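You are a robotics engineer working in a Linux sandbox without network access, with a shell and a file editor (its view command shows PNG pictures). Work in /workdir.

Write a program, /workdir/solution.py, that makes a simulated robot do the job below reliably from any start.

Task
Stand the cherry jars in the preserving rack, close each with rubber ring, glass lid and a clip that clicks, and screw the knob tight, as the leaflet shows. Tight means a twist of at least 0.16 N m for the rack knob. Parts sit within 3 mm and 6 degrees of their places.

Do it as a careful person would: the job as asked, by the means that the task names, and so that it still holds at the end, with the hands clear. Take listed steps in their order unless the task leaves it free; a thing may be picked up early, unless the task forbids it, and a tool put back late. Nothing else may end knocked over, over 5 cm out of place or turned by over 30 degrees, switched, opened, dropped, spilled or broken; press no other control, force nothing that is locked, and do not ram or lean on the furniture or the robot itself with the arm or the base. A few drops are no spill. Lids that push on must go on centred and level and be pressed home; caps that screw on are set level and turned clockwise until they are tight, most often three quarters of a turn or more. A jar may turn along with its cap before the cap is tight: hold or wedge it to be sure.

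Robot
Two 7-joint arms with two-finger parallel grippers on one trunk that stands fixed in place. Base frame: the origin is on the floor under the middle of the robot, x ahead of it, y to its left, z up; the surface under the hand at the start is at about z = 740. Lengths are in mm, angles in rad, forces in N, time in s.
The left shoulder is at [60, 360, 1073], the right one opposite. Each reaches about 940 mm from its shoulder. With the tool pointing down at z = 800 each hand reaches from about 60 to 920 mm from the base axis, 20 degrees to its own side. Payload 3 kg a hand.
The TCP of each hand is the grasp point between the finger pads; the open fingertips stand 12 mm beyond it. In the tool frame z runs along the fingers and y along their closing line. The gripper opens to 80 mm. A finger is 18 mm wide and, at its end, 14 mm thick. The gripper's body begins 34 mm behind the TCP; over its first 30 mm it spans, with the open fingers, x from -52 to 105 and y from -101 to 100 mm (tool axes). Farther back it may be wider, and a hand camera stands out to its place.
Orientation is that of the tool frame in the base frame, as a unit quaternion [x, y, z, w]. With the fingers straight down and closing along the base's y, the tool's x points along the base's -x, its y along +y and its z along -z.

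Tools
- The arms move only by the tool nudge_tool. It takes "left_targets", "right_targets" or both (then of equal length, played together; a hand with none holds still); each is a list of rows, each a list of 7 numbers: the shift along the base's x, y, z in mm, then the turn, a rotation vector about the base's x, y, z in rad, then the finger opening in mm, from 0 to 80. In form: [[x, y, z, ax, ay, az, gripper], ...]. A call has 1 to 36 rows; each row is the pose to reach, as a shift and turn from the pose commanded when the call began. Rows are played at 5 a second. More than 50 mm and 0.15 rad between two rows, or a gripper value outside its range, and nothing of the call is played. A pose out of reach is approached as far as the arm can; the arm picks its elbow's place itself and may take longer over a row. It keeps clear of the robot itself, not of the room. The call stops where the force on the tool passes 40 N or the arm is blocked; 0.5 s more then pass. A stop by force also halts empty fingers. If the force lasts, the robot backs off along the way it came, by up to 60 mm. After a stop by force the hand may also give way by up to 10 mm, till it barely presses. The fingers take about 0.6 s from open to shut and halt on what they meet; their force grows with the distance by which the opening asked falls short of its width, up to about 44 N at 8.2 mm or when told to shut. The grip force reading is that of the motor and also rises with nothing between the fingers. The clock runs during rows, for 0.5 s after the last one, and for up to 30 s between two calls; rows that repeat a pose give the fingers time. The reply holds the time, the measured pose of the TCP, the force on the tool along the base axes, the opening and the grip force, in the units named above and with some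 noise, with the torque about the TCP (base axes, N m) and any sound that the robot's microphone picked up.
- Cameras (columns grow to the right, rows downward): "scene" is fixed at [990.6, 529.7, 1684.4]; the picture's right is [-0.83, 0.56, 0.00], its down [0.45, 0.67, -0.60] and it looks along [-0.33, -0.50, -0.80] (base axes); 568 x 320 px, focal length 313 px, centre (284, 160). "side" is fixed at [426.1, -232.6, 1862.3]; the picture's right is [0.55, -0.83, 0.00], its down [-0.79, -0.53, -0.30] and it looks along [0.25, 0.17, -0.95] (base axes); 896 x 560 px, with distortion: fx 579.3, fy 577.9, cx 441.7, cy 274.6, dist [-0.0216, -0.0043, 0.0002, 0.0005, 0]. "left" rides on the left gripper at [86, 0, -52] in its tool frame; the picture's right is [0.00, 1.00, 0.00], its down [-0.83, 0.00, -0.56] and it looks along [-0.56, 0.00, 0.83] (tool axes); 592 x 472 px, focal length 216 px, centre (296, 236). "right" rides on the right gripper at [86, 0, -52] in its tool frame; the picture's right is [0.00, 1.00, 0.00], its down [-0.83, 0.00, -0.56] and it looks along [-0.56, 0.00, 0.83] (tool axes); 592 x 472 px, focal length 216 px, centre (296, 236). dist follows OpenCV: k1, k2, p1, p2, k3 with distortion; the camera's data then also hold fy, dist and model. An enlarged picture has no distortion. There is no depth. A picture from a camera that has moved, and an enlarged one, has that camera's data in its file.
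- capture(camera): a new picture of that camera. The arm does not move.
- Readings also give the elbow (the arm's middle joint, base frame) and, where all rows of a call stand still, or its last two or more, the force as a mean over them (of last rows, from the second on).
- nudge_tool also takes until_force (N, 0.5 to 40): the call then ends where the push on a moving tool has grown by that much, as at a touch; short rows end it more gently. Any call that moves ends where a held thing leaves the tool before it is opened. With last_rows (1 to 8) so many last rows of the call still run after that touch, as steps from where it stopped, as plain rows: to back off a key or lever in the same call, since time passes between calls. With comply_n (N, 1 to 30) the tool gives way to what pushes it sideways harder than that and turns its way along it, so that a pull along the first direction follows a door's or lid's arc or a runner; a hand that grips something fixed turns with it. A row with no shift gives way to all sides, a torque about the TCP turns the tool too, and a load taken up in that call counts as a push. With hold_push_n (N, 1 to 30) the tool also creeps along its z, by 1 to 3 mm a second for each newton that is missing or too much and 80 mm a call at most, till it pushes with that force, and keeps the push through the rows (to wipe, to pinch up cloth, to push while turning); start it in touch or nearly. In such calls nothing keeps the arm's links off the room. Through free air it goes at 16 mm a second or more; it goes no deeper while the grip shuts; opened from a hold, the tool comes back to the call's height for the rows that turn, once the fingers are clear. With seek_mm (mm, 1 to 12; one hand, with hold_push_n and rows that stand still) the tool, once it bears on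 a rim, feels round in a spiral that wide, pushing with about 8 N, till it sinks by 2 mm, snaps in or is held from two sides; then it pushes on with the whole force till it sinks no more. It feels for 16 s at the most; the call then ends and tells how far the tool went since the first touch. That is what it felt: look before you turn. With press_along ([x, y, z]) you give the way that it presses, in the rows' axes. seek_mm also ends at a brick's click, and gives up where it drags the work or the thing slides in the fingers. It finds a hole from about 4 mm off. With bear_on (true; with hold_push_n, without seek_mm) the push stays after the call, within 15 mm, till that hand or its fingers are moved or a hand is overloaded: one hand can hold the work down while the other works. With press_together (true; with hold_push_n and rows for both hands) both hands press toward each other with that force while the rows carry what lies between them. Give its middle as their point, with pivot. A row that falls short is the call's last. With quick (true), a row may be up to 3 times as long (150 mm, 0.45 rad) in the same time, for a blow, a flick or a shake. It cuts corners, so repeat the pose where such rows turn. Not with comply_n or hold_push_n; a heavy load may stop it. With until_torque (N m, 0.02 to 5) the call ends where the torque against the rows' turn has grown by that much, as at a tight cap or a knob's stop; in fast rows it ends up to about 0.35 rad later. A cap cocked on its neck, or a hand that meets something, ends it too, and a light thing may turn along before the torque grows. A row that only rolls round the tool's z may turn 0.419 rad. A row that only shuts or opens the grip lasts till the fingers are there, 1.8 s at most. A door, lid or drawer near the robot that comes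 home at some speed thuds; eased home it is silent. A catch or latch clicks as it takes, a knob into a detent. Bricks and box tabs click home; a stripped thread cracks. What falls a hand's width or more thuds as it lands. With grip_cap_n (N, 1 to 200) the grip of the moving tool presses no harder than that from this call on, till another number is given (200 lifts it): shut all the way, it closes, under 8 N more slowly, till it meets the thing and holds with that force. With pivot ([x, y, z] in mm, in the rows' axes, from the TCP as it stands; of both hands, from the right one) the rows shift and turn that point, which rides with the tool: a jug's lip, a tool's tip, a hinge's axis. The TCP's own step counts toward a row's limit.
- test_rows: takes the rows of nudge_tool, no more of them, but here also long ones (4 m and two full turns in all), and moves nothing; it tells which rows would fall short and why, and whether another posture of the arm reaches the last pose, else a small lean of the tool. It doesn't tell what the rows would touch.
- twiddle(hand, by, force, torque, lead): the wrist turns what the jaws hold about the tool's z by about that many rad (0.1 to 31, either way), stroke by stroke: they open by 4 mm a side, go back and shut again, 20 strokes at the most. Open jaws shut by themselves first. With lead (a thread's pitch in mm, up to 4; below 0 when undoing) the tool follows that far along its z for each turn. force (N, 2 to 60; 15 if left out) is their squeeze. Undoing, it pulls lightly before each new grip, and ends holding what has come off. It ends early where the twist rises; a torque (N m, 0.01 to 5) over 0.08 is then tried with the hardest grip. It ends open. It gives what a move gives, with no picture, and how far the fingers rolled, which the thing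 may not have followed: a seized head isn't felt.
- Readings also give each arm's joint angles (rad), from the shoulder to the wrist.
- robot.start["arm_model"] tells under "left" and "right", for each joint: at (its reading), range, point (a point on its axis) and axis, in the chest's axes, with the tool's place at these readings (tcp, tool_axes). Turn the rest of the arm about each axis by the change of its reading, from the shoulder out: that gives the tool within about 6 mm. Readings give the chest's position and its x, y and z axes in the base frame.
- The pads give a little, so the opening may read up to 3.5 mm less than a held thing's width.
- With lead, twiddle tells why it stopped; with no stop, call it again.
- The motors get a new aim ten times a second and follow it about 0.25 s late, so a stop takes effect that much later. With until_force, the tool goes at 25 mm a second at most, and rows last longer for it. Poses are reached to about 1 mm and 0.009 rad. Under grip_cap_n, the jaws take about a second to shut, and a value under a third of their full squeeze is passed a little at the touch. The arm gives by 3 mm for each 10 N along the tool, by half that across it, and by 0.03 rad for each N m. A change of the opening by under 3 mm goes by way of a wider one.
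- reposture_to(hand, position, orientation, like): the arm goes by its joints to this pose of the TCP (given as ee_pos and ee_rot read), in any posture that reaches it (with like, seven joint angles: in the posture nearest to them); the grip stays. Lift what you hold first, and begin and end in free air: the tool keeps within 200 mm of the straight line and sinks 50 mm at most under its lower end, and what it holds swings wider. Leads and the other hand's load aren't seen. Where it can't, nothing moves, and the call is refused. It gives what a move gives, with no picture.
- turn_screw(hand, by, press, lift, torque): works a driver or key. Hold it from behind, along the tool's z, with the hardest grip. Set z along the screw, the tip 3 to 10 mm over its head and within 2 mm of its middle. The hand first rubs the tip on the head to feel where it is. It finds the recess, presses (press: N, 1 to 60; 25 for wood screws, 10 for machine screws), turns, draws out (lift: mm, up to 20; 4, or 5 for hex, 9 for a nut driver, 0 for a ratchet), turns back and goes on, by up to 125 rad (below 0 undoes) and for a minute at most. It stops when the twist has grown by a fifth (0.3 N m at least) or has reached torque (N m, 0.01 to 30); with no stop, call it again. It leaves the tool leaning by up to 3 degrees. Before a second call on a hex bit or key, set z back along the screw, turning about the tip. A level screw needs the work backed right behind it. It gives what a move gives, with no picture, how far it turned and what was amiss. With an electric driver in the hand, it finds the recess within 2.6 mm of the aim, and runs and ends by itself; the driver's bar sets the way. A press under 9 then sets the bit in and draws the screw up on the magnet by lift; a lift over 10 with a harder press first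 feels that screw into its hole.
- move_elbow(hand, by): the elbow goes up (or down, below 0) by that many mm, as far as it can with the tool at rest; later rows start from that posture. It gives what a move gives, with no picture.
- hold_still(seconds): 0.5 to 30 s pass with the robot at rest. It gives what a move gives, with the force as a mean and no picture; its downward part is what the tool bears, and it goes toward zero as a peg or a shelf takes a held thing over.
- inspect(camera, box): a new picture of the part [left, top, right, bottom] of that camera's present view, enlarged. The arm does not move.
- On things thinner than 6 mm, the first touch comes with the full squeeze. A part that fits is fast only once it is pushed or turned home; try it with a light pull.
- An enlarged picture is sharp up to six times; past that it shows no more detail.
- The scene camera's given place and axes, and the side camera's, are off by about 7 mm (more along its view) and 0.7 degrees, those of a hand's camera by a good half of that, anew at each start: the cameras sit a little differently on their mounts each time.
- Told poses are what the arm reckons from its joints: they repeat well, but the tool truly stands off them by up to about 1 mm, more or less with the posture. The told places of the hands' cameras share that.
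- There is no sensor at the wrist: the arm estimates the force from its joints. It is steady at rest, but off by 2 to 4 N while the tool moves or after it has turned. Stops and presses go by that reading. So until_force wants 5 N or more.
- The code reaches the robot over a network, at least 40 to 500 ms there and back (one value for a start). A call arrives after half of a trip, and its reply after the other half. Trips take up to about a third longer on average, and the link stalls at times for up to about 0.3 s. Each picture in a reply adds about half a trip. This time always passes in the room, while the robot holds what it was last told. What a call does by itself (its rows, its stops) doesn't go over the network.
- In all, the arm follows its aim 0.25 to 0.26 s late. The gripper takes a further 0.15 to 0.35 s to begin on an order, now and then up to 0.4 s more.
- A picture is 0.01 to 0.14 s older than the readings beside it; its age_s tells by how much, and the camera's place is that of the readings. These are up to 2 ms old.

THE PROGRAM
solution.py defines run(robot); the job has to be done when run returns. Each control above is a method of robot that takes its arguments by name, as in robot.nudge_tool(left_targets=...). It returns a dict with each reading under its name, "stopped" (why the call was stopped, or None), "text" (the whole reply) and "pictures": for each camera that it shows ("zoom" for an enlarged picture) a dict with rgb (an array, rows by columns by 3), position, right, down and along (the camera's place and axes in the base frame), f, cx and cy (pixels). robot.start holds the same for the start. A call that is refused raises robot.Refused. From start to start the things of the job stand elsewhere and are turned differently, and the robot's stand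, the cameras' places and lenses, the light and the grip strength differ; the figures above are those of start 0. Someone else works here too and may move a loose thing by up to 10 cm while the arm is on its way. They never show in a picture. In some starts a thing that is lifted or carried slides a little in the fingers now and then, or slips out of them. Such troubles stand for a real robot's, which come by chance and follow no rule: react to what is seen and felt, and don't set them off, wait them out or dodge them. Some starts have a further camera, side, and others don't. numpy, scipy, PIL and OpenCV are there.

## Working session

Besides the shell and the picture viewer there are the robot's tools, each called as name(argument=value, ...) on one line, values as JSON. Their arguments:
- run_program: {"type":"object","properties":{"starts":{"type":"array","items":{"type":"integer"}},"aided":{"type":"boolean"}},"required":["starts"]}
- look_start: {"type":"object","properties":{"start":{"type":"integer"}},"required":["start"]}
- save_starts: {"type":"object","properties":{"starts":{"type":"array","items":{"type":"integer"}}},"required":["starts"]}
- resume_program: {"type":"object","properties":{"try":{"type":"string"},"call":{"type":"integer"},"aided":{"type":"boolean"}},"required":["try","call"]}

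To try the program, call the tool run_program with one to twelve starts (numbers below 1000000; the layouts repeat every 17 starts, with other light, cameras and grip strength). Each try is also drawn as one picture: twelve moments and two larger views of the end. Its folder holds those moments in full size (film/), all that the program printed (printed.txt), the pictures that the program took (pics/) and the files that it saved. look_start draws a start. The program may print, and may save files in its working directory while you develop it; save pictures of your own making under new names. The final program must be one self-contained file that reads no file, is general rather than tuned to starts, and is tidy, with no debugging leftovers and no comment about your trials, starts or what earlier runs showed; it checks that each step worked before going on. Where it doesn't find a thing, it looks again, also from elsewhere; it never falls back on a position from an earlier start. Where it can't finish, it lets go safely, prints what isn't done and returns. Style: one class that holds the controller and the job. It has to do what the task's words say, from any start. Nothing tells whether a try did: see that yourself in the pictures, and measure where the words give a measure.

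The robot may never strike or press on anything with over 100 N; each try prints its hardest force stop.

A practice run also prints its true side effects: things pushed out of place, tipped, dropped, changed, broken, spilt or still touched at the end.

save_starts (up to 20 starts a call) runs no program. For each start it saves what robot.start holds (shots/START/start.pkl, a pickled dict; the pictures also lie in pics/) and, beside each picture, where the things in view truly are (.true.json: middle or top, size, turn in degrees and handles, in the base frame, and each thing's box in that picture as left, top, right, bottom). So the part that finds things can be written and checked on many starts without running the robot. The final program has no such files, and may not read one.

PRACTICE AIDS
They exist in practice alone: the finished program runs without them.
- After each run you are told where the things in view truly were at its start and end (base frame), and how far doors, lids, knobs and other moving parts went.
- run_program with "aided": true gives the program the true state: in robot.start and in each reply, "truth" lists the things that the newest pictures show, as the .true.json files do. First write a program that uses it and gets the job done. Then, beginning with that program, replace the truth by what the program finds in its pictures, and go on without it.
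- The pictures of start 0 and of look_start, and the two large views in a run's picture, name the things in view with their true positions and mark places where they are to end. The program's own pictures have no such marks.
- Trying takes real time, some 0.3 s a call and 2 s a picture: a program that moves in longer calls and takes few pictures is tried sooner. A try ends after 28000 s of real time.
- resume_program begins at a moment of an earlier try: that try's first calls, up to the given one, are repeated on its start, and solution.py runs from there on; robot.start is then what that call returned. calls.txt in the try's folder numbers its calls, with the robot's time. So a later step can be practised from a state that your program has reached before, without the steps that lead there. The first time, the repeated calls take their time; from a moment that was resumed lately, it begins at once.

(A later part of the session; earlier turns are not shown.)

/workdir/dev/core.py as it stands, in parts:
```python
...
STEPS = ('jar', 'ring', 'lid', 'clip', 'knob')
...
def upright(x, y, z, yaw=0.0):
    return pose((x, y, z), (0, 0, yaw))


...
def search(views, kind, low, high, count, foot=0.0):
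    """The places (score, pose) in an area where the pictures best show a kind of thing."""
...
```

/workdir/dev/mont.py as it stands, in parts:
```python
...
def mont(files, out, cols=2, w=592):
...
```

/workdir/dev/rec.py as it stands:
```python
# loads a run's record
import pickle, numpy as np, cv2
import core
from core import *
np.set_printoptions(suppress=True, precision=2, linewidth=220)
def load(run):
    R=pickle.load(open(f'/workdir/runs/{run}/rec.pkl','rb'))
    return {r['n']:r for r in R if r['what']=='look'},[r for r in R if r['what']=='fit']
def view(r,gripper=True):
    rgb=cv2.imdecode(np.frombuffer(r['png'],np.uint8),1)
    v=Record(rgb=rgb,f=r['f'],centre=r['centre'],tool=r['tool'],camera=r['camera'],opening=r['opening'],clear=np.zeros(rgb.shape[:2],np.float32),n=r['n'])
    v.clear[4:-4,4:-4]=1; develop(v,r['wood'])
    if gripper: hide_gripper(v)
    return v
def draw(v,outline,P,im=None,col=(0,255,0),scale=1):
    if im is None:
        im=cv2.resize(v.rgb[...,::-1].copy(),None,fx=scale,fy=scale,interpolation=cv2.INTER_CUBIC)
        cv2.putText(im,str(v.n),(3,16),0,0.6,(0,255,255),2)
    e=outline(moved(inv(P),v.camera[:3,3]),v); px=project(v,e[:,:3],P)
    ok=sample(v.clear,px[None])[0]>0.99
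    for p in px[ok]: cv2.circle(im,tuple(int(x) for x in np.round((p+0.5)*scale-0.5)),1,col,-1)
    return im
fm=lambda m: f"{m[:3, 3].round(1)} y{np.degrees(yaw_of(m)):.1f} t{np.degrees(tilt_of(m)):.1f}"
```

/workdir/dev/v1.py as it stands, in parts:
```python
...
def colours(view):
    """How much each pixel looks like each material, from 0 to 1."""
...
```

```bash
cd /workdir; tail -n +91 runs/013_start0/log.txt | cut -c1-260 | awk 'NR%2==0 || /repost|refus/'; sed -n 1,140p runs/012_start40/log.txt | grep " l \[" | cut -c1-70 | head -5; grep " l \[" runs/012_start40/log.txt | awk '$1>0 && $1<436' | cut -c1-80 | tail -40
```

```text
right 21 [ 519. -419. 1150.] r 463 q [-0.71 -0.21  0.55  2.03  0.07  1.49 -0.2 ] [90.9, -329.8, 1397.0] 
right 23 [579. -37. 960.] r 611 q [-0.24  0.46  0.87  1.94 -0.43  0.94  1.03] [257.9, -344.2, 1332.0] 
right 25 [ 520. -465. 1150.] r 472 q [-0.92 -0.2   0.66  2.    0.06  1.49 -0.29] [101.9, -331.0, 1396.2] 
right 27 [ 450. -560. 1150.] r 438 q [-0.99 -0.43  0.44  2.26  0.19  1.27 -0.64] [55.0, -288.8, 1392.1] 
right 29 [ 618. -533.  960.] r 585 q [-0.82  0.28  0.54  2.06 -0.19  0.85 -1.83] [196.1, -444.0, 1358.0] 
right 31 [ 577. -451.  960.] r 525 q [-0.6   0.09  0.42  2.28 -0.05  0.78 -0.67] [163.9, -390.1, 1381.1] 
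right 33 [ 567. -231.  960.] r 523 q [-0.49  0.11  0.74  2.28 -0.11  0.79  0.19] [169.0, -354.9, 1380.9] 
right 35 [ 516. -556.  960.] r 496 q [-0.83  0.    0.43  2.38 -0.01  0.76 -1.74] [136.9, -393.1, 1388.8] 
right 37 [ 450. -560. 1150.] r 438 q [-0.9  -0.41  0.37  2.26  0.15  1.27 -0.61] [49.0, -299.1, 1394.2] 
right 39 [ 472. -182.  960.] r 449 q [-0.22 -0.15  0.64  2.53  0.14  0.74 -1.8 ] [86.9, -315.9, 1395.0] 
right 41 [ 613. -294.  960.] r 557 q [-0.34  0.18  0.47  2.16 -0.12  0.81  0.82] [196.0, -369.1, 1369.9] 
right 43 [ 543. -138.  960.] r 532 q [-0.27  0.13  0.7   2.25 -0.12  0.8  -0.41] [173.9, -336.0, 1378.0] 
right 45 [620. -42. 960.] r 644 q [-0.13  0.52  0.74  1.8  -0.41  0.98  0.41] [275.0, -333.0, 1316.8] 
right 47 [ 507. -398. 1150.] r 449 q [-0.64 -0.26  0.51  2.07  0.09  1.49 -0.17] [75.9, -322.0, 1396.9] 
right 49 [ 504. -321.  960.] r 446 q [-0.62 -0.18  0.72  2.54  0.17  0.74  0.69] [96.1, -318.9, 1395.0] 
right 51 [ 528. -405.  960.] r 471 q [-0.68 -0.08  0.59  2.46  0.07  0.74  0.56] [122.9, -352.0, 1393.1] 
right 53 [ 470. -137.  960.] r 467 q [-0.62 -0.17  1.13  2.47  0.22  0.75  1.31] [89.0, -289.0, 1391.0] 
right 55 [ 450. -560. 1150.] r 438 q [-0.95 -0.42  0.41  2.26  0.18  1.27 -0.62] [52.1, -291.9, 1392.1] 
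right 57 [ 450. -560. 1150.] r 438 q [-0.98 -0.42  0.44  2.26  0.18  1.27 -0.63] [55.0, -289.1, 1391.9] 
right 59 [ 499. -469. 1150.] r 453 q [-1.14 -0.32  0.81  2.06  0.16  1.5  -0.4 ] [95.9, -294.9, 1390.9] 
right 61 [ 556. -442. 1150.] r 503 q [-1.16 -0.1   0.96  1.89  0.04  1.5  -0.21] [128.9, -346.9, 1391.9] 
right 63 [555. -46. 960.] r 586 q [-1.5  -0.57  1.96  2.02  0.64  0.99  0.42] [122.1, -159.1, 1323.1] 
   repost [0.46 0.22 0.   2.02 0.   0.99 0.42] -> [ 0.79  0.25 -0.23  2.06  0.07  0.85  0.79] [554.3, -46.7, 959.0] 4.599999999999966 ['t: 349.2'] ['t: 349.2']
right 64 [ 474. -157.  960.] r 461 q [ 0.7  -0.09 -0.25  2.49 -0.04  0.74  0.13] [111.0, -343.1, 1394.9] 
right 66 [ 518. -451. 1150.] r 467 q [ 0.42 -0.19 -0.56  2.01 -0.13  1.5  -0.09] [86.0, -395.9, 1397.1] 
right 68 [ 485. -215.  960.] r 449 q [ 0.87 -0.14 -0.54  2.53 -0.11  0.75 -1.93] [109.1, -368.0, 1396.1] 
    1 nudge 1.4 l [482.8, 39.8, 1132.4] F [-1.3, -0.7, -0.1] w 79.9 0.
    2 nudge 4.9 l [450.1, 560.0, 1150.3] F [-0.3, -0.4, -0.7] w 79.9 0
    16 nudge 26.1 l [540.4, 429.0, 1149.2] F [-0.3, -1.1, -2.2] w 79.9
    17 nudge 28.0 l [540.3, 429.3, 1149.2] F [-0.1, -0.9, -2.1] w 13.8
    19 nudge 30.1 l [540.3, 429.3, 1149.2] F [0.1, -0.8, -2.3] w 70.5 
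    142 nudge 326.5 l [486.3, 70.6, 1150.9] F [-0.4, 0.8, 0.6] w 61.3 0.1 
    144 nudge 347.9 l [450.2, 560.4, 1149.5] F [0.5, -0.6, 1.8] w 61.3 0.0 
    205 nudge 478.8 l [491.6, -228.3, 926.9] F [4.4, 3.7, -1.6] w 70.2 0.0  stop
    206 nudge 485.4 l [491.9, -228.2, 785.0] F [-2.5, 0.9, 0.7] w 70.2 0.1  stop
    208 nudge 487.5 l [493.3, -229.2, 784.9] F [-1.8, 0.4, 0.9] w 70.2 0.0  stop
    209 nudge 488.7 l [493.4, -229.6, 774.6] F [-1.3, 0.2, 1.7] w 70.2 0.1  stop
    210 nudge 490.2 l [493.4, -229.7, 765.8] F [0.2, 0.2, 0.1] w 70.2 0.0  stops
    211 nudge 492.4 l [493.4, -229.6, 765.7] F [0.1, -0.1, 0.0] w 54.0 15.7  sto
    212 nudge 494.5 l [494.0, -229.1, 927.8] F [-0.2, -1.5, -1.8] w 54.0 15.8  s
    213 nudge 496.4 l [645.5, -151.0, 926.6] F [1.0, -0.5, -2.4] w 54.0 15.6  st
    214 nudge 499.1 l [645.5, -151.5, 885.1] F [0.3, 0.9, 1.6] w 54.0 15.4  stop
    217 nudge 505.0 l [648.7, -151.6, 848.1] F [-0.9, 0.0, -1.3] w 54.0 15.8  st
    218 nudge 506.4 l [648.6, -152.0, 839.2] F [0.7, 0.6, -0.5] w 54.0 15.9  sto
    219 nudge 508.6 l [648.6, -152.3, 828.8] F [1.1, -0.8, 1.2] w 54.0 15.7 stop
    220 nudge 510.1 l [648.6, -152.2, 828.8] F [1.0, -1.0, 0.2] w 64.0 0.2  stop
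    221 nudge 511.5 l [648.7, -152.1, 852.4] F [0.0, -0.8, -0.5] w 64.0 0.1  sto
    223 nudge 514.1 l [648.3, -152.0, 927.7] F [0.2, -0.5, 0.4] w 64.0 0.1  stop
    224 nudge 518.8 l [449.6, 560.1, 1150.0] F [-2.8, -4.2, 5.3] w 64.0 0.0  sto
    315 nudge 704.1 l [544.2, 384.5, 1149.3] F [-3.7, -4.0, 3.6] w 64.0 0.0  sto
    317 nudge 706.8 l [684.2, 184.7, 1149.2] F [-3.2, -3.0, 3.5] w 64.0 0.1  sto
    319 nudge 709.3 l [523.2, -4.2, 1150.1] F [-3.1, -2.2, 3.4] w 64.0 0.1  stop
    321 nudge 726.5 l [449.7, 559.8, 1150.6] F [-3.2, -4.5, 3.2] w 64.0 0.1  sto
    339 nudge 762.7 l [567.9, 465.3, 1150.2] F [-4.6, -3.4, 4.1] w 64.0 0.1  sto
    341 nudge 766.1 l [707.6, 266.5, 1150.1] F [-4.3, -3.3, 3.5] w 64.0 0.0  sto
    343 nudge 769.4 l [547.4, 75.5, 1149.7] F [-3.0, -4.0, 4.6] w 64.0 0.1  stop
    345 nudge 784.4 l [449.7, 559.8, 1150.4] F [-4.1, -4.4, 3.8] w 64.0 0.0  sto
    370 nudge 834.6 l [495.4, 421.6, 1149.7] F [-2.4, -3.8, 4.0] w 64.0 0.1  sto
    372 nudge 837.9 l [635.4, 222.8, 1150.6] F [-2.5, -4.1, 3.1] w 64.0 0.1  sto
    374 nudge 841.2 l [476.4, 32.4, 1150.5] F [-3.6, -2.9, 4.3] w 64.0 0.0  stop
    376 nudge 858.1 l [449.8, 560.2, 1149.1] F [-3.5, -2.6, 3.2] w 64.0 0.0  sto
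    422 nudge 955.7 l [577.9, 405.9, 1150.2] F [-3.8, -2.2, 3.1] w 64.0 0.1  sto
    424 nudge 958.4 l [718.5, 206.3, 1149.5] F [-3.2, -3.4, 3.6] w 64.0 0.0  sto
    426 nudge 960.9 l [557.3, 14.9, 1150.4] F [-3.7, -3.6, 4.4] w 64.0 0.1  stop
    428 nudge 977.0 l [628.4, 254.2, 926.9] F [-3.9, -3.2, 6.1] w 28.1 0.1  stop
    429 nudge 982.7 l [628.0, 253.8, 808.1] F [-0.2, -0.1, -1.4] w 28.1 0.1  sto
    431 nudge 984.6 l [628.9, 255.6, 808.0] F [-0.5, -0.9, -1.6] w 28.1 0.0  sto
    432 nudge 985.7 l [628.3, 256.0, 797.9] F [-0.2, -1.8, -2.2] w 28.1 0.1  sto
    433 nudge 987.4 l [627.7, 255.4, 784.6] F [0.0, 2.1, 1.7] w 28.1 0.0  stops 
    434 nudge 989.0 l [627.7, 255.4, 784.5] F [-0.5, 2.1, 1.5] w 14.9 32.2  stop
    435 nudge 991.2 l [628.0, 255.9, 959.2] F [0.7, 1.6, 1.6] w 14.9 31.8  stops
```

```bash
cd /workdir; grep -h -B3 -A1 "left the tool" runs/*/log.txt | grep -v "^SETBACK" | cut -c1-200; grep -c SETBACK runs/012*/log.txt; grep -h SETBACK runs/012*/log.txt | cut -d' ' -f3- | cut -c1-80 | sort | uniq -c
```

```text
3 t 5.7 left [627.5, 491.8, 990.0] [-0.23  0.11  0.  ] F [0.1, -1.2, 0.5] T [0.26, 0.04, -0.07] w 70.0 0.1 None [] []
4 t 7.3 left [626.7, 490.1, 827.7] [0. 0. 0.] F [1.3, 0.4, -1.1] T [-0.05, 0.17, -0.08] w 70.0 0.0 None [] []
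5 t 8.6 left [627.3, 491.4, 797.7] [0. 0. 0.] F [0.6, 0.1, -0.3] T [0.13, 0.16, -0.05] w 70.0 0.0 None [] []
6 t 11.3 left [626.2, 491.2, 797.6] [ 0.23 -0.23  0.  ] F [-0.1, 0.1, -0.1] T [0.02, 0.02, -0.2] w 50.8 26.3 stopped in row 1 (left hand): the held thing left the tool; the commanded pose is now the m
7 t 13.0 left [626.7, 490.8, 989.3] [-0.23  0.    0.  ] F [1.4, -0.3, -2.4] T [0.03, 0.18, -0.08] w 50.8 27.4 None [] []
--
    327 nudge 741.0 r [443.9, 106.6, 784.9] F [1.6, 0.1, 1.9] w 27.5 0.0  stops so far: 1, the hardest at 40 N
    328 nudge 742.5 r [443.9, 106.6, 784.9] F [1.6, -0.2, 1.4] w 14.9 31.6  stops so far: 1, the hardest at 40 N
put_on clip 3
    329 nudge 745.1 r [443.5, 106.4, 959.8] F [1.3, -0.5, 2.6] w 0.0 25.6 stopped in row 7 (right hand): the held thing left the tool; the commanded pose is now the measured one heard: thud stops so f
free_hand
--
    103 nudge 249.2 l [869.1, 133.8, 848.7] F [-0.8, 1.6, 1.1] w 69.7 0.0 
    104 nudge 250.3 l [869.4, 133.8, 838.8] F [-0.5, 1.0, -0.8] w 69.7 0.0 
    105 nudge 253.4 l [869.3, 134.2, 796.1] F [2.7, -1.3, 0.9] w 69.7 0.1 
    106 nudge 255.8 l [869.2, 134.2, 795.9] F [2.4, -1.4, 1.6] w 51.0 22.0 stopped in row 1 (left hand): the held thing left the tool; the commanded pose is now the measured one
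runs/012_start34/log.txt:2
runs/012_start35/log.txt:1
runs/012_start36/log.txt:1
runs/012_start37/log.txt:1
runs/012_start38/log.txt:1
runs/012_start39/log.txt:3
runs/012_start40/log.txt:15
runs/012_start41/log.txt:0
runs/012_start42/log.txt:15
runs/012_start43/log.txt:2
runs/012_start44/log.txt:1
runs/012_start46/log.txt:15
      6 no clip is where a hand can take it
     14 no loose ring is in sight
      5 the clip does not go onto its seat
      2 the clip is not where it was seen
      1 the fingers did not close on the jar
      1 the fingers met something on their way round the ring
      1 the hand was stopped: stopped in row 7 (right hand): the held thing left the too
      3 the jar is not where it was seen
     13 the lid is not where it was seen
      9 the ring does not go onto its seat
      1 the ring is not on its seat
      1 the ring is not where it was seen
```

```bash
cd /workdir; for s in 34 35 36 37 38 39 40 41 42 43 44 46; do echo -n "$s: "; grep "fit measure_load" runs/012_start$s/log.txt | python3 -c "
import sys,re
out=[]
for l in sys.stdin:
    k=l.split()[2][:4]; d=[float(x) for x in re.search(r' d \[([^\]]*)\]',l).group(1).split()]
    if abs(d[2])>2: out.append('%s %s dz%.1f q%s'%(k,l.split()[3],d[2],l.split()[4][1:]))
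print('; '.join(out[:14]))
"; done
```

```text
34: ring [147] dz-3.1 q0.37; ring [149] dz2.3 q0.34
35: 
36: ring [155] dz-3.1 q0.39
37: 
38: ring [114] dz-4.3 q0.41; ring [116] dz-4.2 q0.43; ring [175] dz-3.2 q0.36; ring [181] dz-3.8 q0.40; ring [186] dz-3.4 q0.35
39: ring [204] dz-4.2 q0.35; ring [206] dz-3.9 q0.35; ring [208] dz-3.9 q0.35; ring [210] dz-4.2 q0.33; ring [215] dz3.1 q0.34
40: ring [117] dz2.0 q0.36; ring [121] dz-2.2 q0.38; ring [126] dz2.7 q0.39; clip [486] dz-5.8 q0.67
41: ring [169] dz2.3 q0.48
42: ring [114] dz2.4 q0.41; ring [237] dz-2.2 q0.78; lid_ [293] dz-2.1 q0.77
43: 
44: 
46: 
```

```bash
cd /workdir; grep -n "fit survey clip\|^survey\|   clip\|leaflet" runs/012_start40/log.txt | cut -c1-130 | head -70; cat dev/mkstate.py; cat dev/plan.py | head -80
```

```text
6:survey 0
47:  fit survey clip_outline [25, 14, 23] q0.64 [452.4  22.8 740. ] y82.2 t0.0 d [ 0.82 -0.28  0.  ] [-0.   -0.    2.21]
48:  fit survey clip_outline [25, 14, 23] q0.67 [442.8 106.4 740. ] y114.7 t0.0 d [0.45 0.02 0.  ] [-0.    0.    4.66]
49:  fit survey clip_outline [23, 21, 25] q0.64 [550.7 238.6 740. ] y146.0 t0.0 d [ 0.59 -0.34  0.  ] [-0.   -0.   -4.05]
50:  fit survey clip_outline [10, 12, 14] q0.50 [ 386.7 -697.6  740. ] y88.6 t0.0 d [0.37 2.3  0.  ] [ 0.   -0.   -1.41]
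51:  fit survey clip_outline [10, 12, 14] q0.35 [ 385.7 -556.7  740. ] y91.8 t0.0 d [ 3.84  2.64 -0.  ] [ 0.   -0.   -8.19]
52:  fit survey clip_outline [10, 12, 14] q0.30 [ 385.7 -595.1  740. ] y92.4 t0.0 d [ 9.17  4.99 -0.  ] [ 0.    0.   12.43]
53:  fit survey clip_outline [10, 12, 14] q0.34 [ 386.3 -431.2  740. ] y90.3 t0.0 d [-9.19  2.68 -0.  ] [ 0.   -0.    0.35]
54:  fit survey clip_outline [10, 12, 14] q0.37 [ 385.3 -522.3  740. ] y88.8 t0.0 d [-6.54  4.95  0.  ] [  0.    -0.   -11.21]
60:  table [ 730. -100.  740.] y-0.0 t0.0 leaflet [ 840. -168.  740.] y4.0 t0.0 rack [ 692.9 -103.2  740. ] y0.4 t0.0
64:   clip [442.8 106.4 740. ] y114.7 t0.0 [452.4  22.8 740. ] y82.2 t0.0 [550.7 238.6 740. ] y146.0 t0.0 [ 386.7 -697.6  740. ] y
211:survey 1
237:  fit survey clip_outline [143, 136, 141] q0.60 [442.9 106.  740. ] y114.8 t0.0 d [0.08 0.08 0.  ] [-0.    0.    4.77]
238:  fit survey clip_outline [136, 143, 134] q0.59 [452.1  21.7 740. ] y81.3 t0.0 d [-0.25 -0.16  0.  ] [-0.   -0.    1.25]
239:  fit survey clip_outline [141, 143, 139] q0.62 [551.4 237.7 740. ] y145.8 t0.0 d [-3.09 -1.46  0.  ] [ 0.    0.   -4.21]
240:  fit survey clip_outline [132, 134, 136] q0.43 [ 384.6 -687.8  740. ] y87.4 t0.0 d [ 7.17  1.35 -0.  ] [ 0.    0.   -2.58]
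241:  fit survey clip_outline [132, 134, 136] q0.34 [ 383.1 -592.9  740. ] y90.1 t0.0 d [9.06 5.89 0.  ] [ 0.   -0.    0.06]
242:  fit survey clip_outline [132, 134, 136] q0.30 [ 397.6 -465.1  740. ] y43.2 t0.0 d [10.75  3.22  0.  ] [  0.     0.   -16.81]
243:  fit survey clip_outline [132, 134, 136] q0.38 [ 384.3 -417.   740. ] y90.4 t0.0 d [ 1.98  4.65 -0.  ] [ 0.   -0.    0.44]
244:  fit survey clip_outline [132, 134, 136] q0.36 [ 384.2 -545.5  740. ] y92.0 t0.0 d [ 5.46  4.83 -0.  ] [ 0.   -0.    1.98]
250:  table [ 730. -100.  740.] y-0.0 t0.0 leaflet [ 840. -168.  740.] y4.0 t0.0 rack [ 692.4 -104.6  740. ] y-1.7 t0.0
254:   clip [442.9 106.  740. ] y114.8 t0.0 [551.4 237.7 740. ] y145.8 t0.0 [452.1  21.7 740. ] y81.3 t0.0 [ 384.6 -687.8  740. ] 
481:survey 2
497:  fit survey clip_outline [320, 313, 318] q0.71 [452.5  22.7 740. ] y81.8 t0.0 d [ 0.76 -0.42  0.  ] [-0.   -0.    1.84]
498:  fit survey clip_outline [320, 318, 313] q0.65 [443.  106.5 740. ] y115.2 t0.0 d [ 0.44 -0.12  0.  ] [-0.   0.   5.2]
499:  fit survey clip_outline [318, 316, 320] q0.65 [551.  238.4 740. ] y145.4 t0.0 d [ 0.22 -0.37  0.  ] [ 0.    0.   -4.64]
500:  fit survey clip_outline [309, 311, 313] q0.48 [ 387.4 -701.1  740. ] y90.7 t0.0 d [3.11 1.12 0.  ] [ 0.    0.   -9.26]
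501:  fit survey clip_outline [309, 311, 313] q0.35 [ 386.6 -597.6  740. ] y91.3 t0.0 d [ 9.8   4.16 -0.  ] [ 0.  -0.  11.3]
502:  fit survey clip_outline [309, 311, 313] q0.35 [ 386.2 -646.4  740. ] y94.2 t0.0 d [ 6.98  1.64 -0.  ] [ 0.   -0.   -5.81]
503:  fit survey clip_outline [309, 311, 313] q0.37 [ 386.3 -567.   740. ] y91.3 t0.0 d [-3.52  3.34 -0.  ] [ 0.   -0.   -8.71]
504:  fit survey clip_outline [313, 320, 311] q0.35 [ 376.8 -203.9  740. ] y79.6 t0.0 d [-11.91  10.26   0.  ] [-0.    0.   -0.36]
510:  table [ 730. -100.  740.] y-0.0 t0.0 leaflet [ 846. -174.  740.] y4.0 t0.0 rack [ 693.1 -103.2  740. ] y0.1 t0.0
514:   clip [452.5  22.7 740. ] y81.8 t0.0 [443.  106.5 740. ] y115.2 t0.0 [551.  238.4 740. ] y145.4 t0.0 [ 387.4 -701.1  740. ] 
533:survey 3
547:  fit survey clip_outline [335, 333, 337] q0.91 [ 998.6 -369.8  740. ] y2.7 t0.0 d [0.63 4.21 0.  ] [-0.   -0.    2.71]
548:  fit survey clip_outline [335, 333, 337] q0.93 [1043.2 -367.2  740. ] y2.9 t0.0 d [0.18 3.79 0.  ] [-0.    0.    2.93]
549:  fit survey clip_outline [335, 333, 337] q0.92 [ 953.5 -372.   740. ] y2.9 t0.0 d [0.5  4.96 0.  ] [-0.    0.    2.93]
550:  fit survey clip_outline [344, 337, 342] q0.71 [442.6 105.  740. ] y115.7 t0.0 d [-0.79  0.76  0.  ] [-0.   -0.    5.69]
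551:  fit survey clip_outline [335, 333, 337] q0.91 [ 901.2 -374.7  740. ] y3.0 t0.0 d [-0.75  5.3   0.  ] [-0.   -0.    2.96]
552:  fit survey clip_outline [337, 344, 335] q0.63 [452.6  22.5 740. ] y82.7 t0.0 d [ 0.59 -0.48  0.  ] [ 0.   -0.    2.66]
553:  fit survey clip_outline [342, 344, 340] q0.62 [552.3 237.  740. ] y147.7 t0.0 d [-1.65  0.19  0.  ] [ 0.    0.   -2.29]
554:  fit survey clip_outline [333, 335, 337] q0.38 [ 409.1 -725.   740. ] y165.3 t0.0 d [-7.77  9.33  0.  ] [ 0.   -0.   15.34]
560:  table [ 730. -100.  740.] y-0.0 t0.0 leaflet [ 840. -162.  740.] y4.0 t0.0 rack [ 693.  -103.9  740. ] y-0.3 t0.0
564:   clip [ 998.6 -369.8  740. ] y2.7 t0.0 [ 953.5 -372.   740. ] y2.9 t0.0 [ 901.2 -374.7  740. ] y3.0 t0.0 [442.6 105.  740. ]
593:survey 4
608:  fit survey clip_outline [375, 368, 373] q0.65 [452.1  22.  740. ] y80.3 t0.0 d [ 0.05 -0.14  0.  ] [-0.  -0.   0.3]
609:  fit survey clip_outline [373, 371, 375] q0.64 [551.7 237.6 740. ] y145.9 t0.0 d [-0.76 -0.01 -0.  ] [ 0.    0.   -4.15]
610:  fit survey clip_outline [364, 366, 368] q0.43 [ 384.3 -691.1  740. ] y90.3 t0.0 d [6.86 1.72 0.  ] [ 0.  -0.   0.3]
611:  fit survey clip_outline [366, 368, 375] q0.19 [ 593.8 -137.9  740. ] y125.8 t0.0 d [ 4.57 -2.46  0.  ] [ 0.    0.   15.84]
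612:  fit survey clip_outline [364, 366, 368] q0.36 [ 376.6 -494.7  740. ] y77.2 t0.0 d [-10.54   9.33   0.  ] [-0.   -0.    7.19]
613:  fit survey clip_outline [364, 366, 368] q0.27 [ 398.8 -412.7  740. ] y34.5 t0.0 d [1.06 3.82 0.  ] [  0.     0.   -15.47]
614:  fit survey clip_outline [364, 366, 368] q0.41 [ 383. -607.  740.] y91.2 t0.0 d [3.99 6.02 0.  ] [ 0.   -0.    1.21]
620:  table [ 730. -100.  740.] y-0.0 t0.0 leaflet [ 840. -168.  740.] y4.0 t0.0 rack [ 693.3 -104.1  740. ] y-0.5 t0.0
624:   clip [452.1  22.  740. ] y80.3 t0.0 [551.7 237.6 740. ] y145.9 t0.0 [ 384.3 -691.1  740. ] y90.3 t0.0
680:survey 5
697:  fit survey clip_outline [416, 418, 420] q0.42 [ 389.3 -698.5  740. ] y90.4 t0.0 d [2.88 2.2  0.  ] [ 0.   0.  -9.6]
698:  fit survey clip_outline [416, 418, 420] q0.35 [ 389.5 -631.8  740. ] y90.7 t0.0 d [6.51 1.38 0.  ] [ 0.  -0.  -9.3]
699:  fit survey clip_outline [425, 423, 427] q0.68 [627.9 253.9 740. ] y101.9 t0.0 d [-2.36 -1.55 -0.  ] [ 0.   -0.    1.94]
700:  fit survey clip_outline [416, 418, 420] q0.34 [ 388.4 -556.9  740. ] y92.2 t0.0 d [6.64 2.44 0.  ] [ 0.  -0.  -7.8]
701:  fit survey clip_outline [416, 418, 420] q0.30 [ 389.5 -434.4  740. ] y89.9 t0.0 d [-6.71  1.4  -0.  ] [ 0.   -0.    9.85]
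707:  table [ 730. -100.  740.] y-0.0 t0.0 leaflet [ 840. -168.  740.] y4.0 t0.0 rack [ 693.  -103.7  740. ] y-0.4 t0.0
711:   clip [627.9 253.9 740. ] y101.9 t0.0
807:survey 6
823:  fit survey clip_outline [516, 514, 518] q0.89 [ 901.  -375.3  740. ] y2.5 t0.0 d [-1.04  4.75  0.  ] [-0.   -0.    2.51]
824:  fit survey clip_outline [516, 514, 518] q0.91 [1021.9 -371.1  740. ] y1.4 t0.0 d [-0.12  5.95  0.  ] [-0.    0.    1.38]
825:  fit survey clip_outline [516, 514, 518] q0.91 [ 947.4 -373.6  740. ] y1.9 t0.0 d [0.37 6.42 0.  ] [-0.    0.    1.89]
826:  fit survey clip_outline [516, 514, 518] q0.92 [1067.3 -368.9  740. ] y2.9 t0.0 d [0.26 5.08 0.  ] [-0.    0.    2.93]
827:  fit survey clip_outline [518, 511, 516] q0.60 [599.4  41.4 740. ] y61.0 t0.0 d [1.45 0.33 0.  ] [ 0.   -0.    1.04]
833:  table [ 730. -100.  740.] y-0.0 t0.0 leaflet [ 840. -162.  740.] y4.0 t0.0 rack [ 693.4 -104.2  740. ] y-0.1 t0.0
837:   clip [ 901.  -375.3  740. ] y2.5 t0.0
# stores the first survey of a run's log as a planner state
import re, sys, pickle
from core import *
def poses(l): return [upright(*map(float,a.split()),math.radians(float(y))) for a,y in re.findall(r'\[([^\]]+)\] y(\S+)',l)]
for a in sys.argv[1:]:
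    run,s=a.split('/'); L=open(f'../runs/{run}_start{s}/log.txt').read().split('\n'); i=[k for k,l in enumerate(L) if l.startswith('  table')][0]
    t,lf,r=poses(L[i]); loose={l.split()[0]:poses(l) for l in L[i+1:i+6]}
    on=loose['ring']; along=np.linalg.svd([p[:2,3]-on[0][:2,3] for p in on])[2][0]
    pickle.dump(dict(table=t,leaflet=lf,rack=r,loose=loose,board=[upright(*p[:3,3],math.atan2(-along[0],along[1])) for p in on]),open(f'state/{int(s)%17}.pkl','wb'))
# planner on stored states, with a map
import pickle, sys, time, os, numpy as np
from core import *
f=lambda m: f"({m[0,3]:.0f},{m[1,3]:.0f} y{np.degrees(yaw_of(m)):.0f} t{np.degrees(tilt_of(m)):.0f})"
def job(s):
    J=Canner(Record(start=pickle.load(open('/workdir/shots/0/start.pkl','rb')))); J.hand='left'
    J.__dict__.update(pickle.load(open(f'state/{s}.pkl','rb'))); return J
def chart(J):
    im=np.full((560,900,3),255,np.uint8); P=lambda p:(int((750-p[1])*0.6),int((1130-p[0])*0.6))
    cv2.polylines(im,[np.array([P(p) for p in moved(J.table,[(-359,-649,0),(359,-649,0),(359,649,0),(-359,649,0)])])],True,(0,0,0))
    cv2.line(im,*[P(p) for p in moved(J.leaflet,[(0,-216,0),(0,216,0)])],(0,0,0),3)
    for x,y,r,z in J.pillars(): cv2.circle(im,P((x,y)),int(r*.6),(0,0,int(min(255,(z-740)*3))),1)
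    for k,l in J.loose.items():
        for p in l: cv2.putText(im,k,P(p[:2,3]),0,0.4,(255,0,0))
    return im
def dry(J):
    log=[]
    def pick(hand,kind,place,grasp,any_way=False):
        J.hand=hand; J.tool=lambda h=None: grasp
        J.load=Record(kind=kind,place=inv(grasp)@place)
        e=J.effort(hand,grasp,PARTS[kind].opening,J.pillars(place) if kind!='ring' else J.pillars(place)[:0])
        if kind!='rack': J.loose[kind]=[o for o in J.loose[kind] if o is not place]
        log.append(f'{hand[0]}{kind[0]}'+(f'<{e:.0f}>' if e>45 else '')); J.g=grasp; return True
    def set_down(tool):
        P=tool@J.load.place; log[-1]+=f'[{J.load.kind} {f(J.g)}->{f(tool)}]'; J.load=None; return upright(*P[:2,3],TABLE,yaw_of(P))
    def install(k,seat):
        e=J.fittings(J.hand,k,seat)[0][0]; log[-1]+=str(seat)+(f'({e:.0f})' if e>55 else ''); J.load=None
    J.pick=pick; J.set_down=set_down; J.install=install
    try:
        for _ in range(40):
            if J.tight: break
            J.advance(STEPS[min(J.layers)])
    except RuntimeError as e: log.append('FAIL '+str(e))
    return log
if __name__=='__main__':
  for s in sys.argv[1:]:
    t=time.time(); print(s,' '.join(dry(job(s))),round(time.time()-t,1))
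```

```bash
cd /workdir/dev; cat > v40.py <<'EOF'
from rec import *; from mont import mont
L,F=load('012_start40')
ims=[]
for n in (10,335,342):
    v=view(L[n]); im=None
    for f in F:
        if f['outline']=='clip_outline' and n in f['n']: im=draw(v,clip_outline,f['found'],im)
    ims.append(im); ims.append(cv2.cvtColor((v.colours['grey']*255).astype(np.uint8),cv2.COLOR_GRAY2BGR))
mont(ims,'m.png',2,592)
EOF
python3 v40.py
```

```text
(no output)
```

View /workdir/dev/m.png

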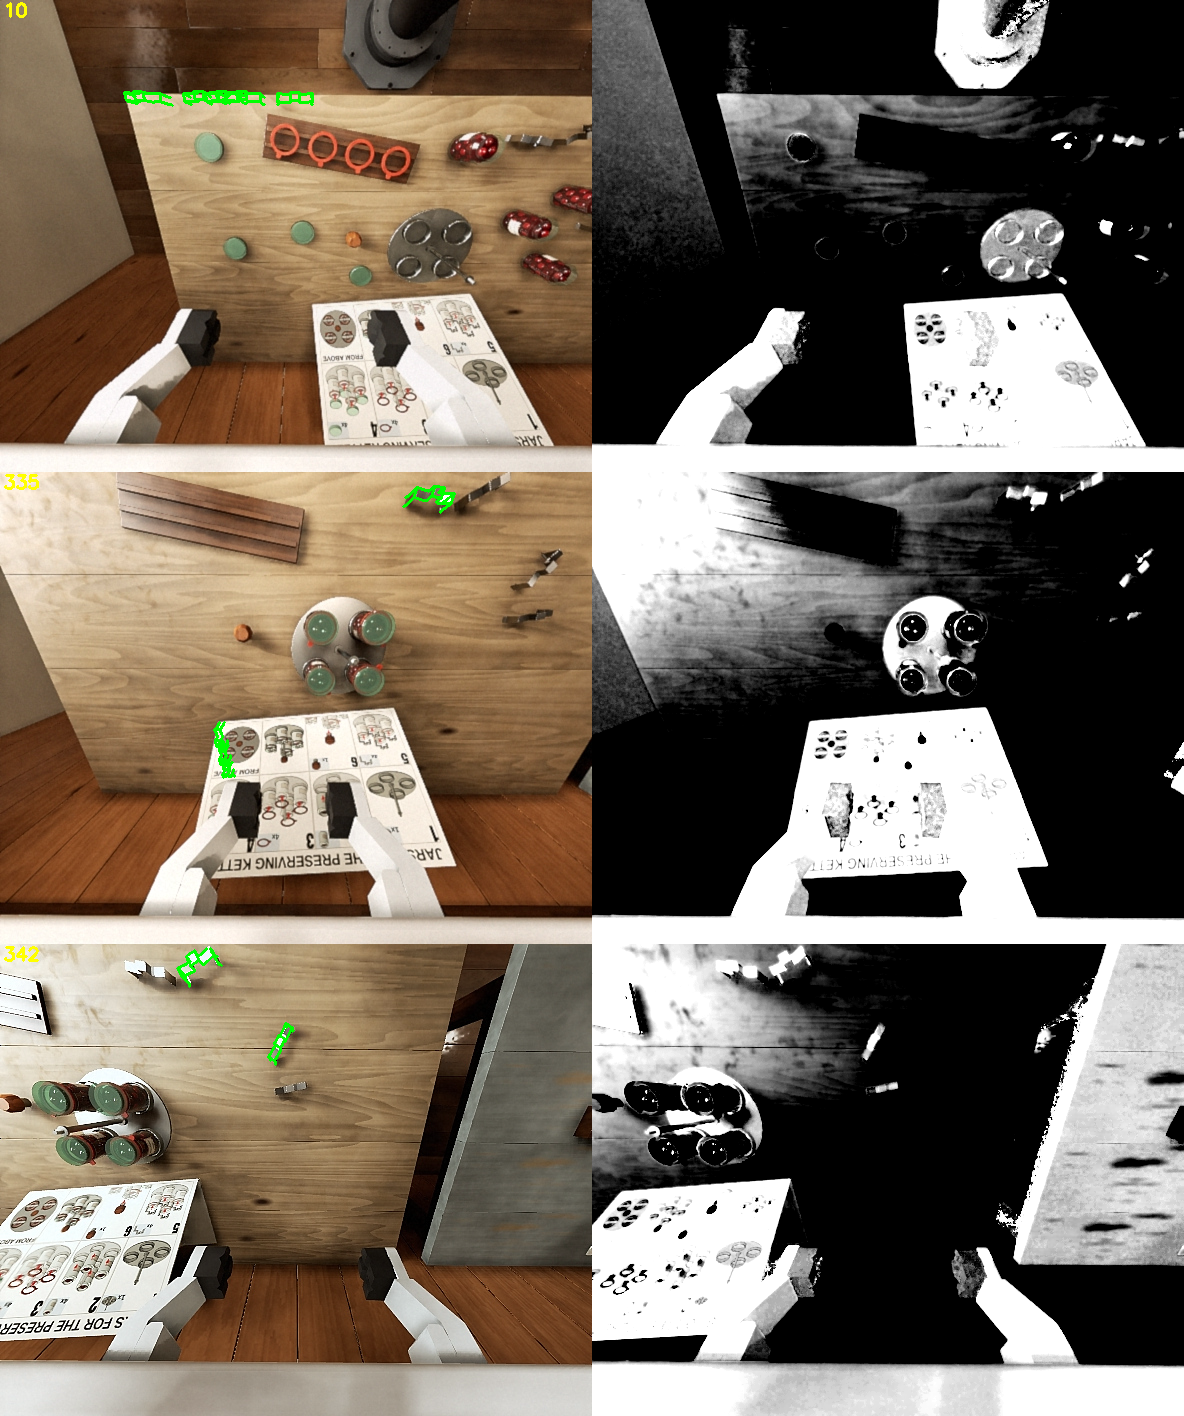

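```bash
cd /workdir/dev; ls ../runs/*/rec.pkl; cat > sv.py <<'EOF'
# collects the surveys of the runs, with the places where parts were really taken
import re, glob, os, pickle, sys
from rec import *
def poses(l): return [upright(*map(float,a.split()),math.radians(float(y))) for a,y in re.findall(r'\[([^\]]+)\] y(\S+)',l)]
os.makedirs('surveys',exist_ok=True)
for d in sorted(q for a in sys.argv[1:] for q in glob.glob(f'../runs/{a}_start*/rec.pkl')):
    run=d.split('/')[2]; R=pickle.load(open(d,'rb')); log=open(f'../runs/{run}/log.txt').read().split('\n')
    looks=[r for r in R if r['what']=='look' and r['stack'][-1:]==['survey']]
    true={k:[poses(l)[0] for l in log if l.startswith('take '+k) or l.startswith(f'  fit pick {k}_') and float(l.split(' q')[1][:4])>0.45] for k in STEPS}
    for i in range(min(len(looks)//6,7 if run=='012_start40' else 3)):
        pickle.dump(dict(looks=looks[6*i:6*i+6],true=true),open(f'surveys/{run[:3]}_{run[9:]}_{i}.pkl','wb'))
EOF
python3 sv.py 009 010 011 012; ls surveys
```

```text
../runs/010_start3/rec.pkl
../runs/011_start1/rec.pkl
../runs/011_start11/rec.pkl
../runs/011_start13/rec.pkl
../runs/011_start14/rec.pkl
../runs/011_start16/rec.pkl
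../runs/011_start17/rec.pkl
../runs/011_start2/rec.pkl
../runs/011_start9/rec.pkl
../runs/012_start34/rec.pkl
../runs/012_start35/rec.pkl
../runs/012_start36/rec.pkl
../runs/012_start37/rec.pkl
../runs/012_start38/rec.pkl
../runs/012_start39/rec.pkl
../runs/012_start40/rec.pkl
../runs/012_start41/rec.pkl
../runs/012_start42/rec.pkl
../runs/012_start43/rec.pkl
../runs/012_start44/rec.pkl
../runs/012_start46/rec.pkl
010_3_0.pkl
010_3_1.pkl
011_11_0.pkl
011_11_1.pkl
011_11_2.pkl
011_13_0.pkl
011_13_1.pkl
011_13_2.pkl
011_14_0.pkl
011_14_1.pkl
011_16_0.pkl
011_16_1.pkl
011_17_0.pkl
011_17_1.pkl
011_17_2.pkl
011_1_0.pkl
011_1_1.pkl
011_1_2.pkl
011_2_0.pkl
011_2_1.pkl
011_9_0.pkl
011_9_1.pkl
011_9_2.pkl
012_34_0.pkl
012_34_1.pkl
012_34_2.pkl
012_35_0.pkl
012_35_1.pkl
012_36_0.pkl
012_36_1.pkl
012_37_0.pkl
012_37_1.pkl
012_38_0.pkl
012_38_1.pkl
012_39_0.pkl
012_39_1.pkl
012_39_2.pkl
012_40_0.pkl
012_40_1.pkl
012_40_2.pkl
012_40_3.pkl
012_40_4.pkl
012_40_5.pkl
012_40_6.pkl
012_41_0.pkl
012_42_0.pkl
012_42_1.pkl
012_42_2.pkl
012_43_0.pkl
012_43_1.pkl
012_43_2.pkl
012_44_0.pkl
012_44_1.pkl
012_46_0.pkl
012_46_1.pkl
012_46_2.pkl
```

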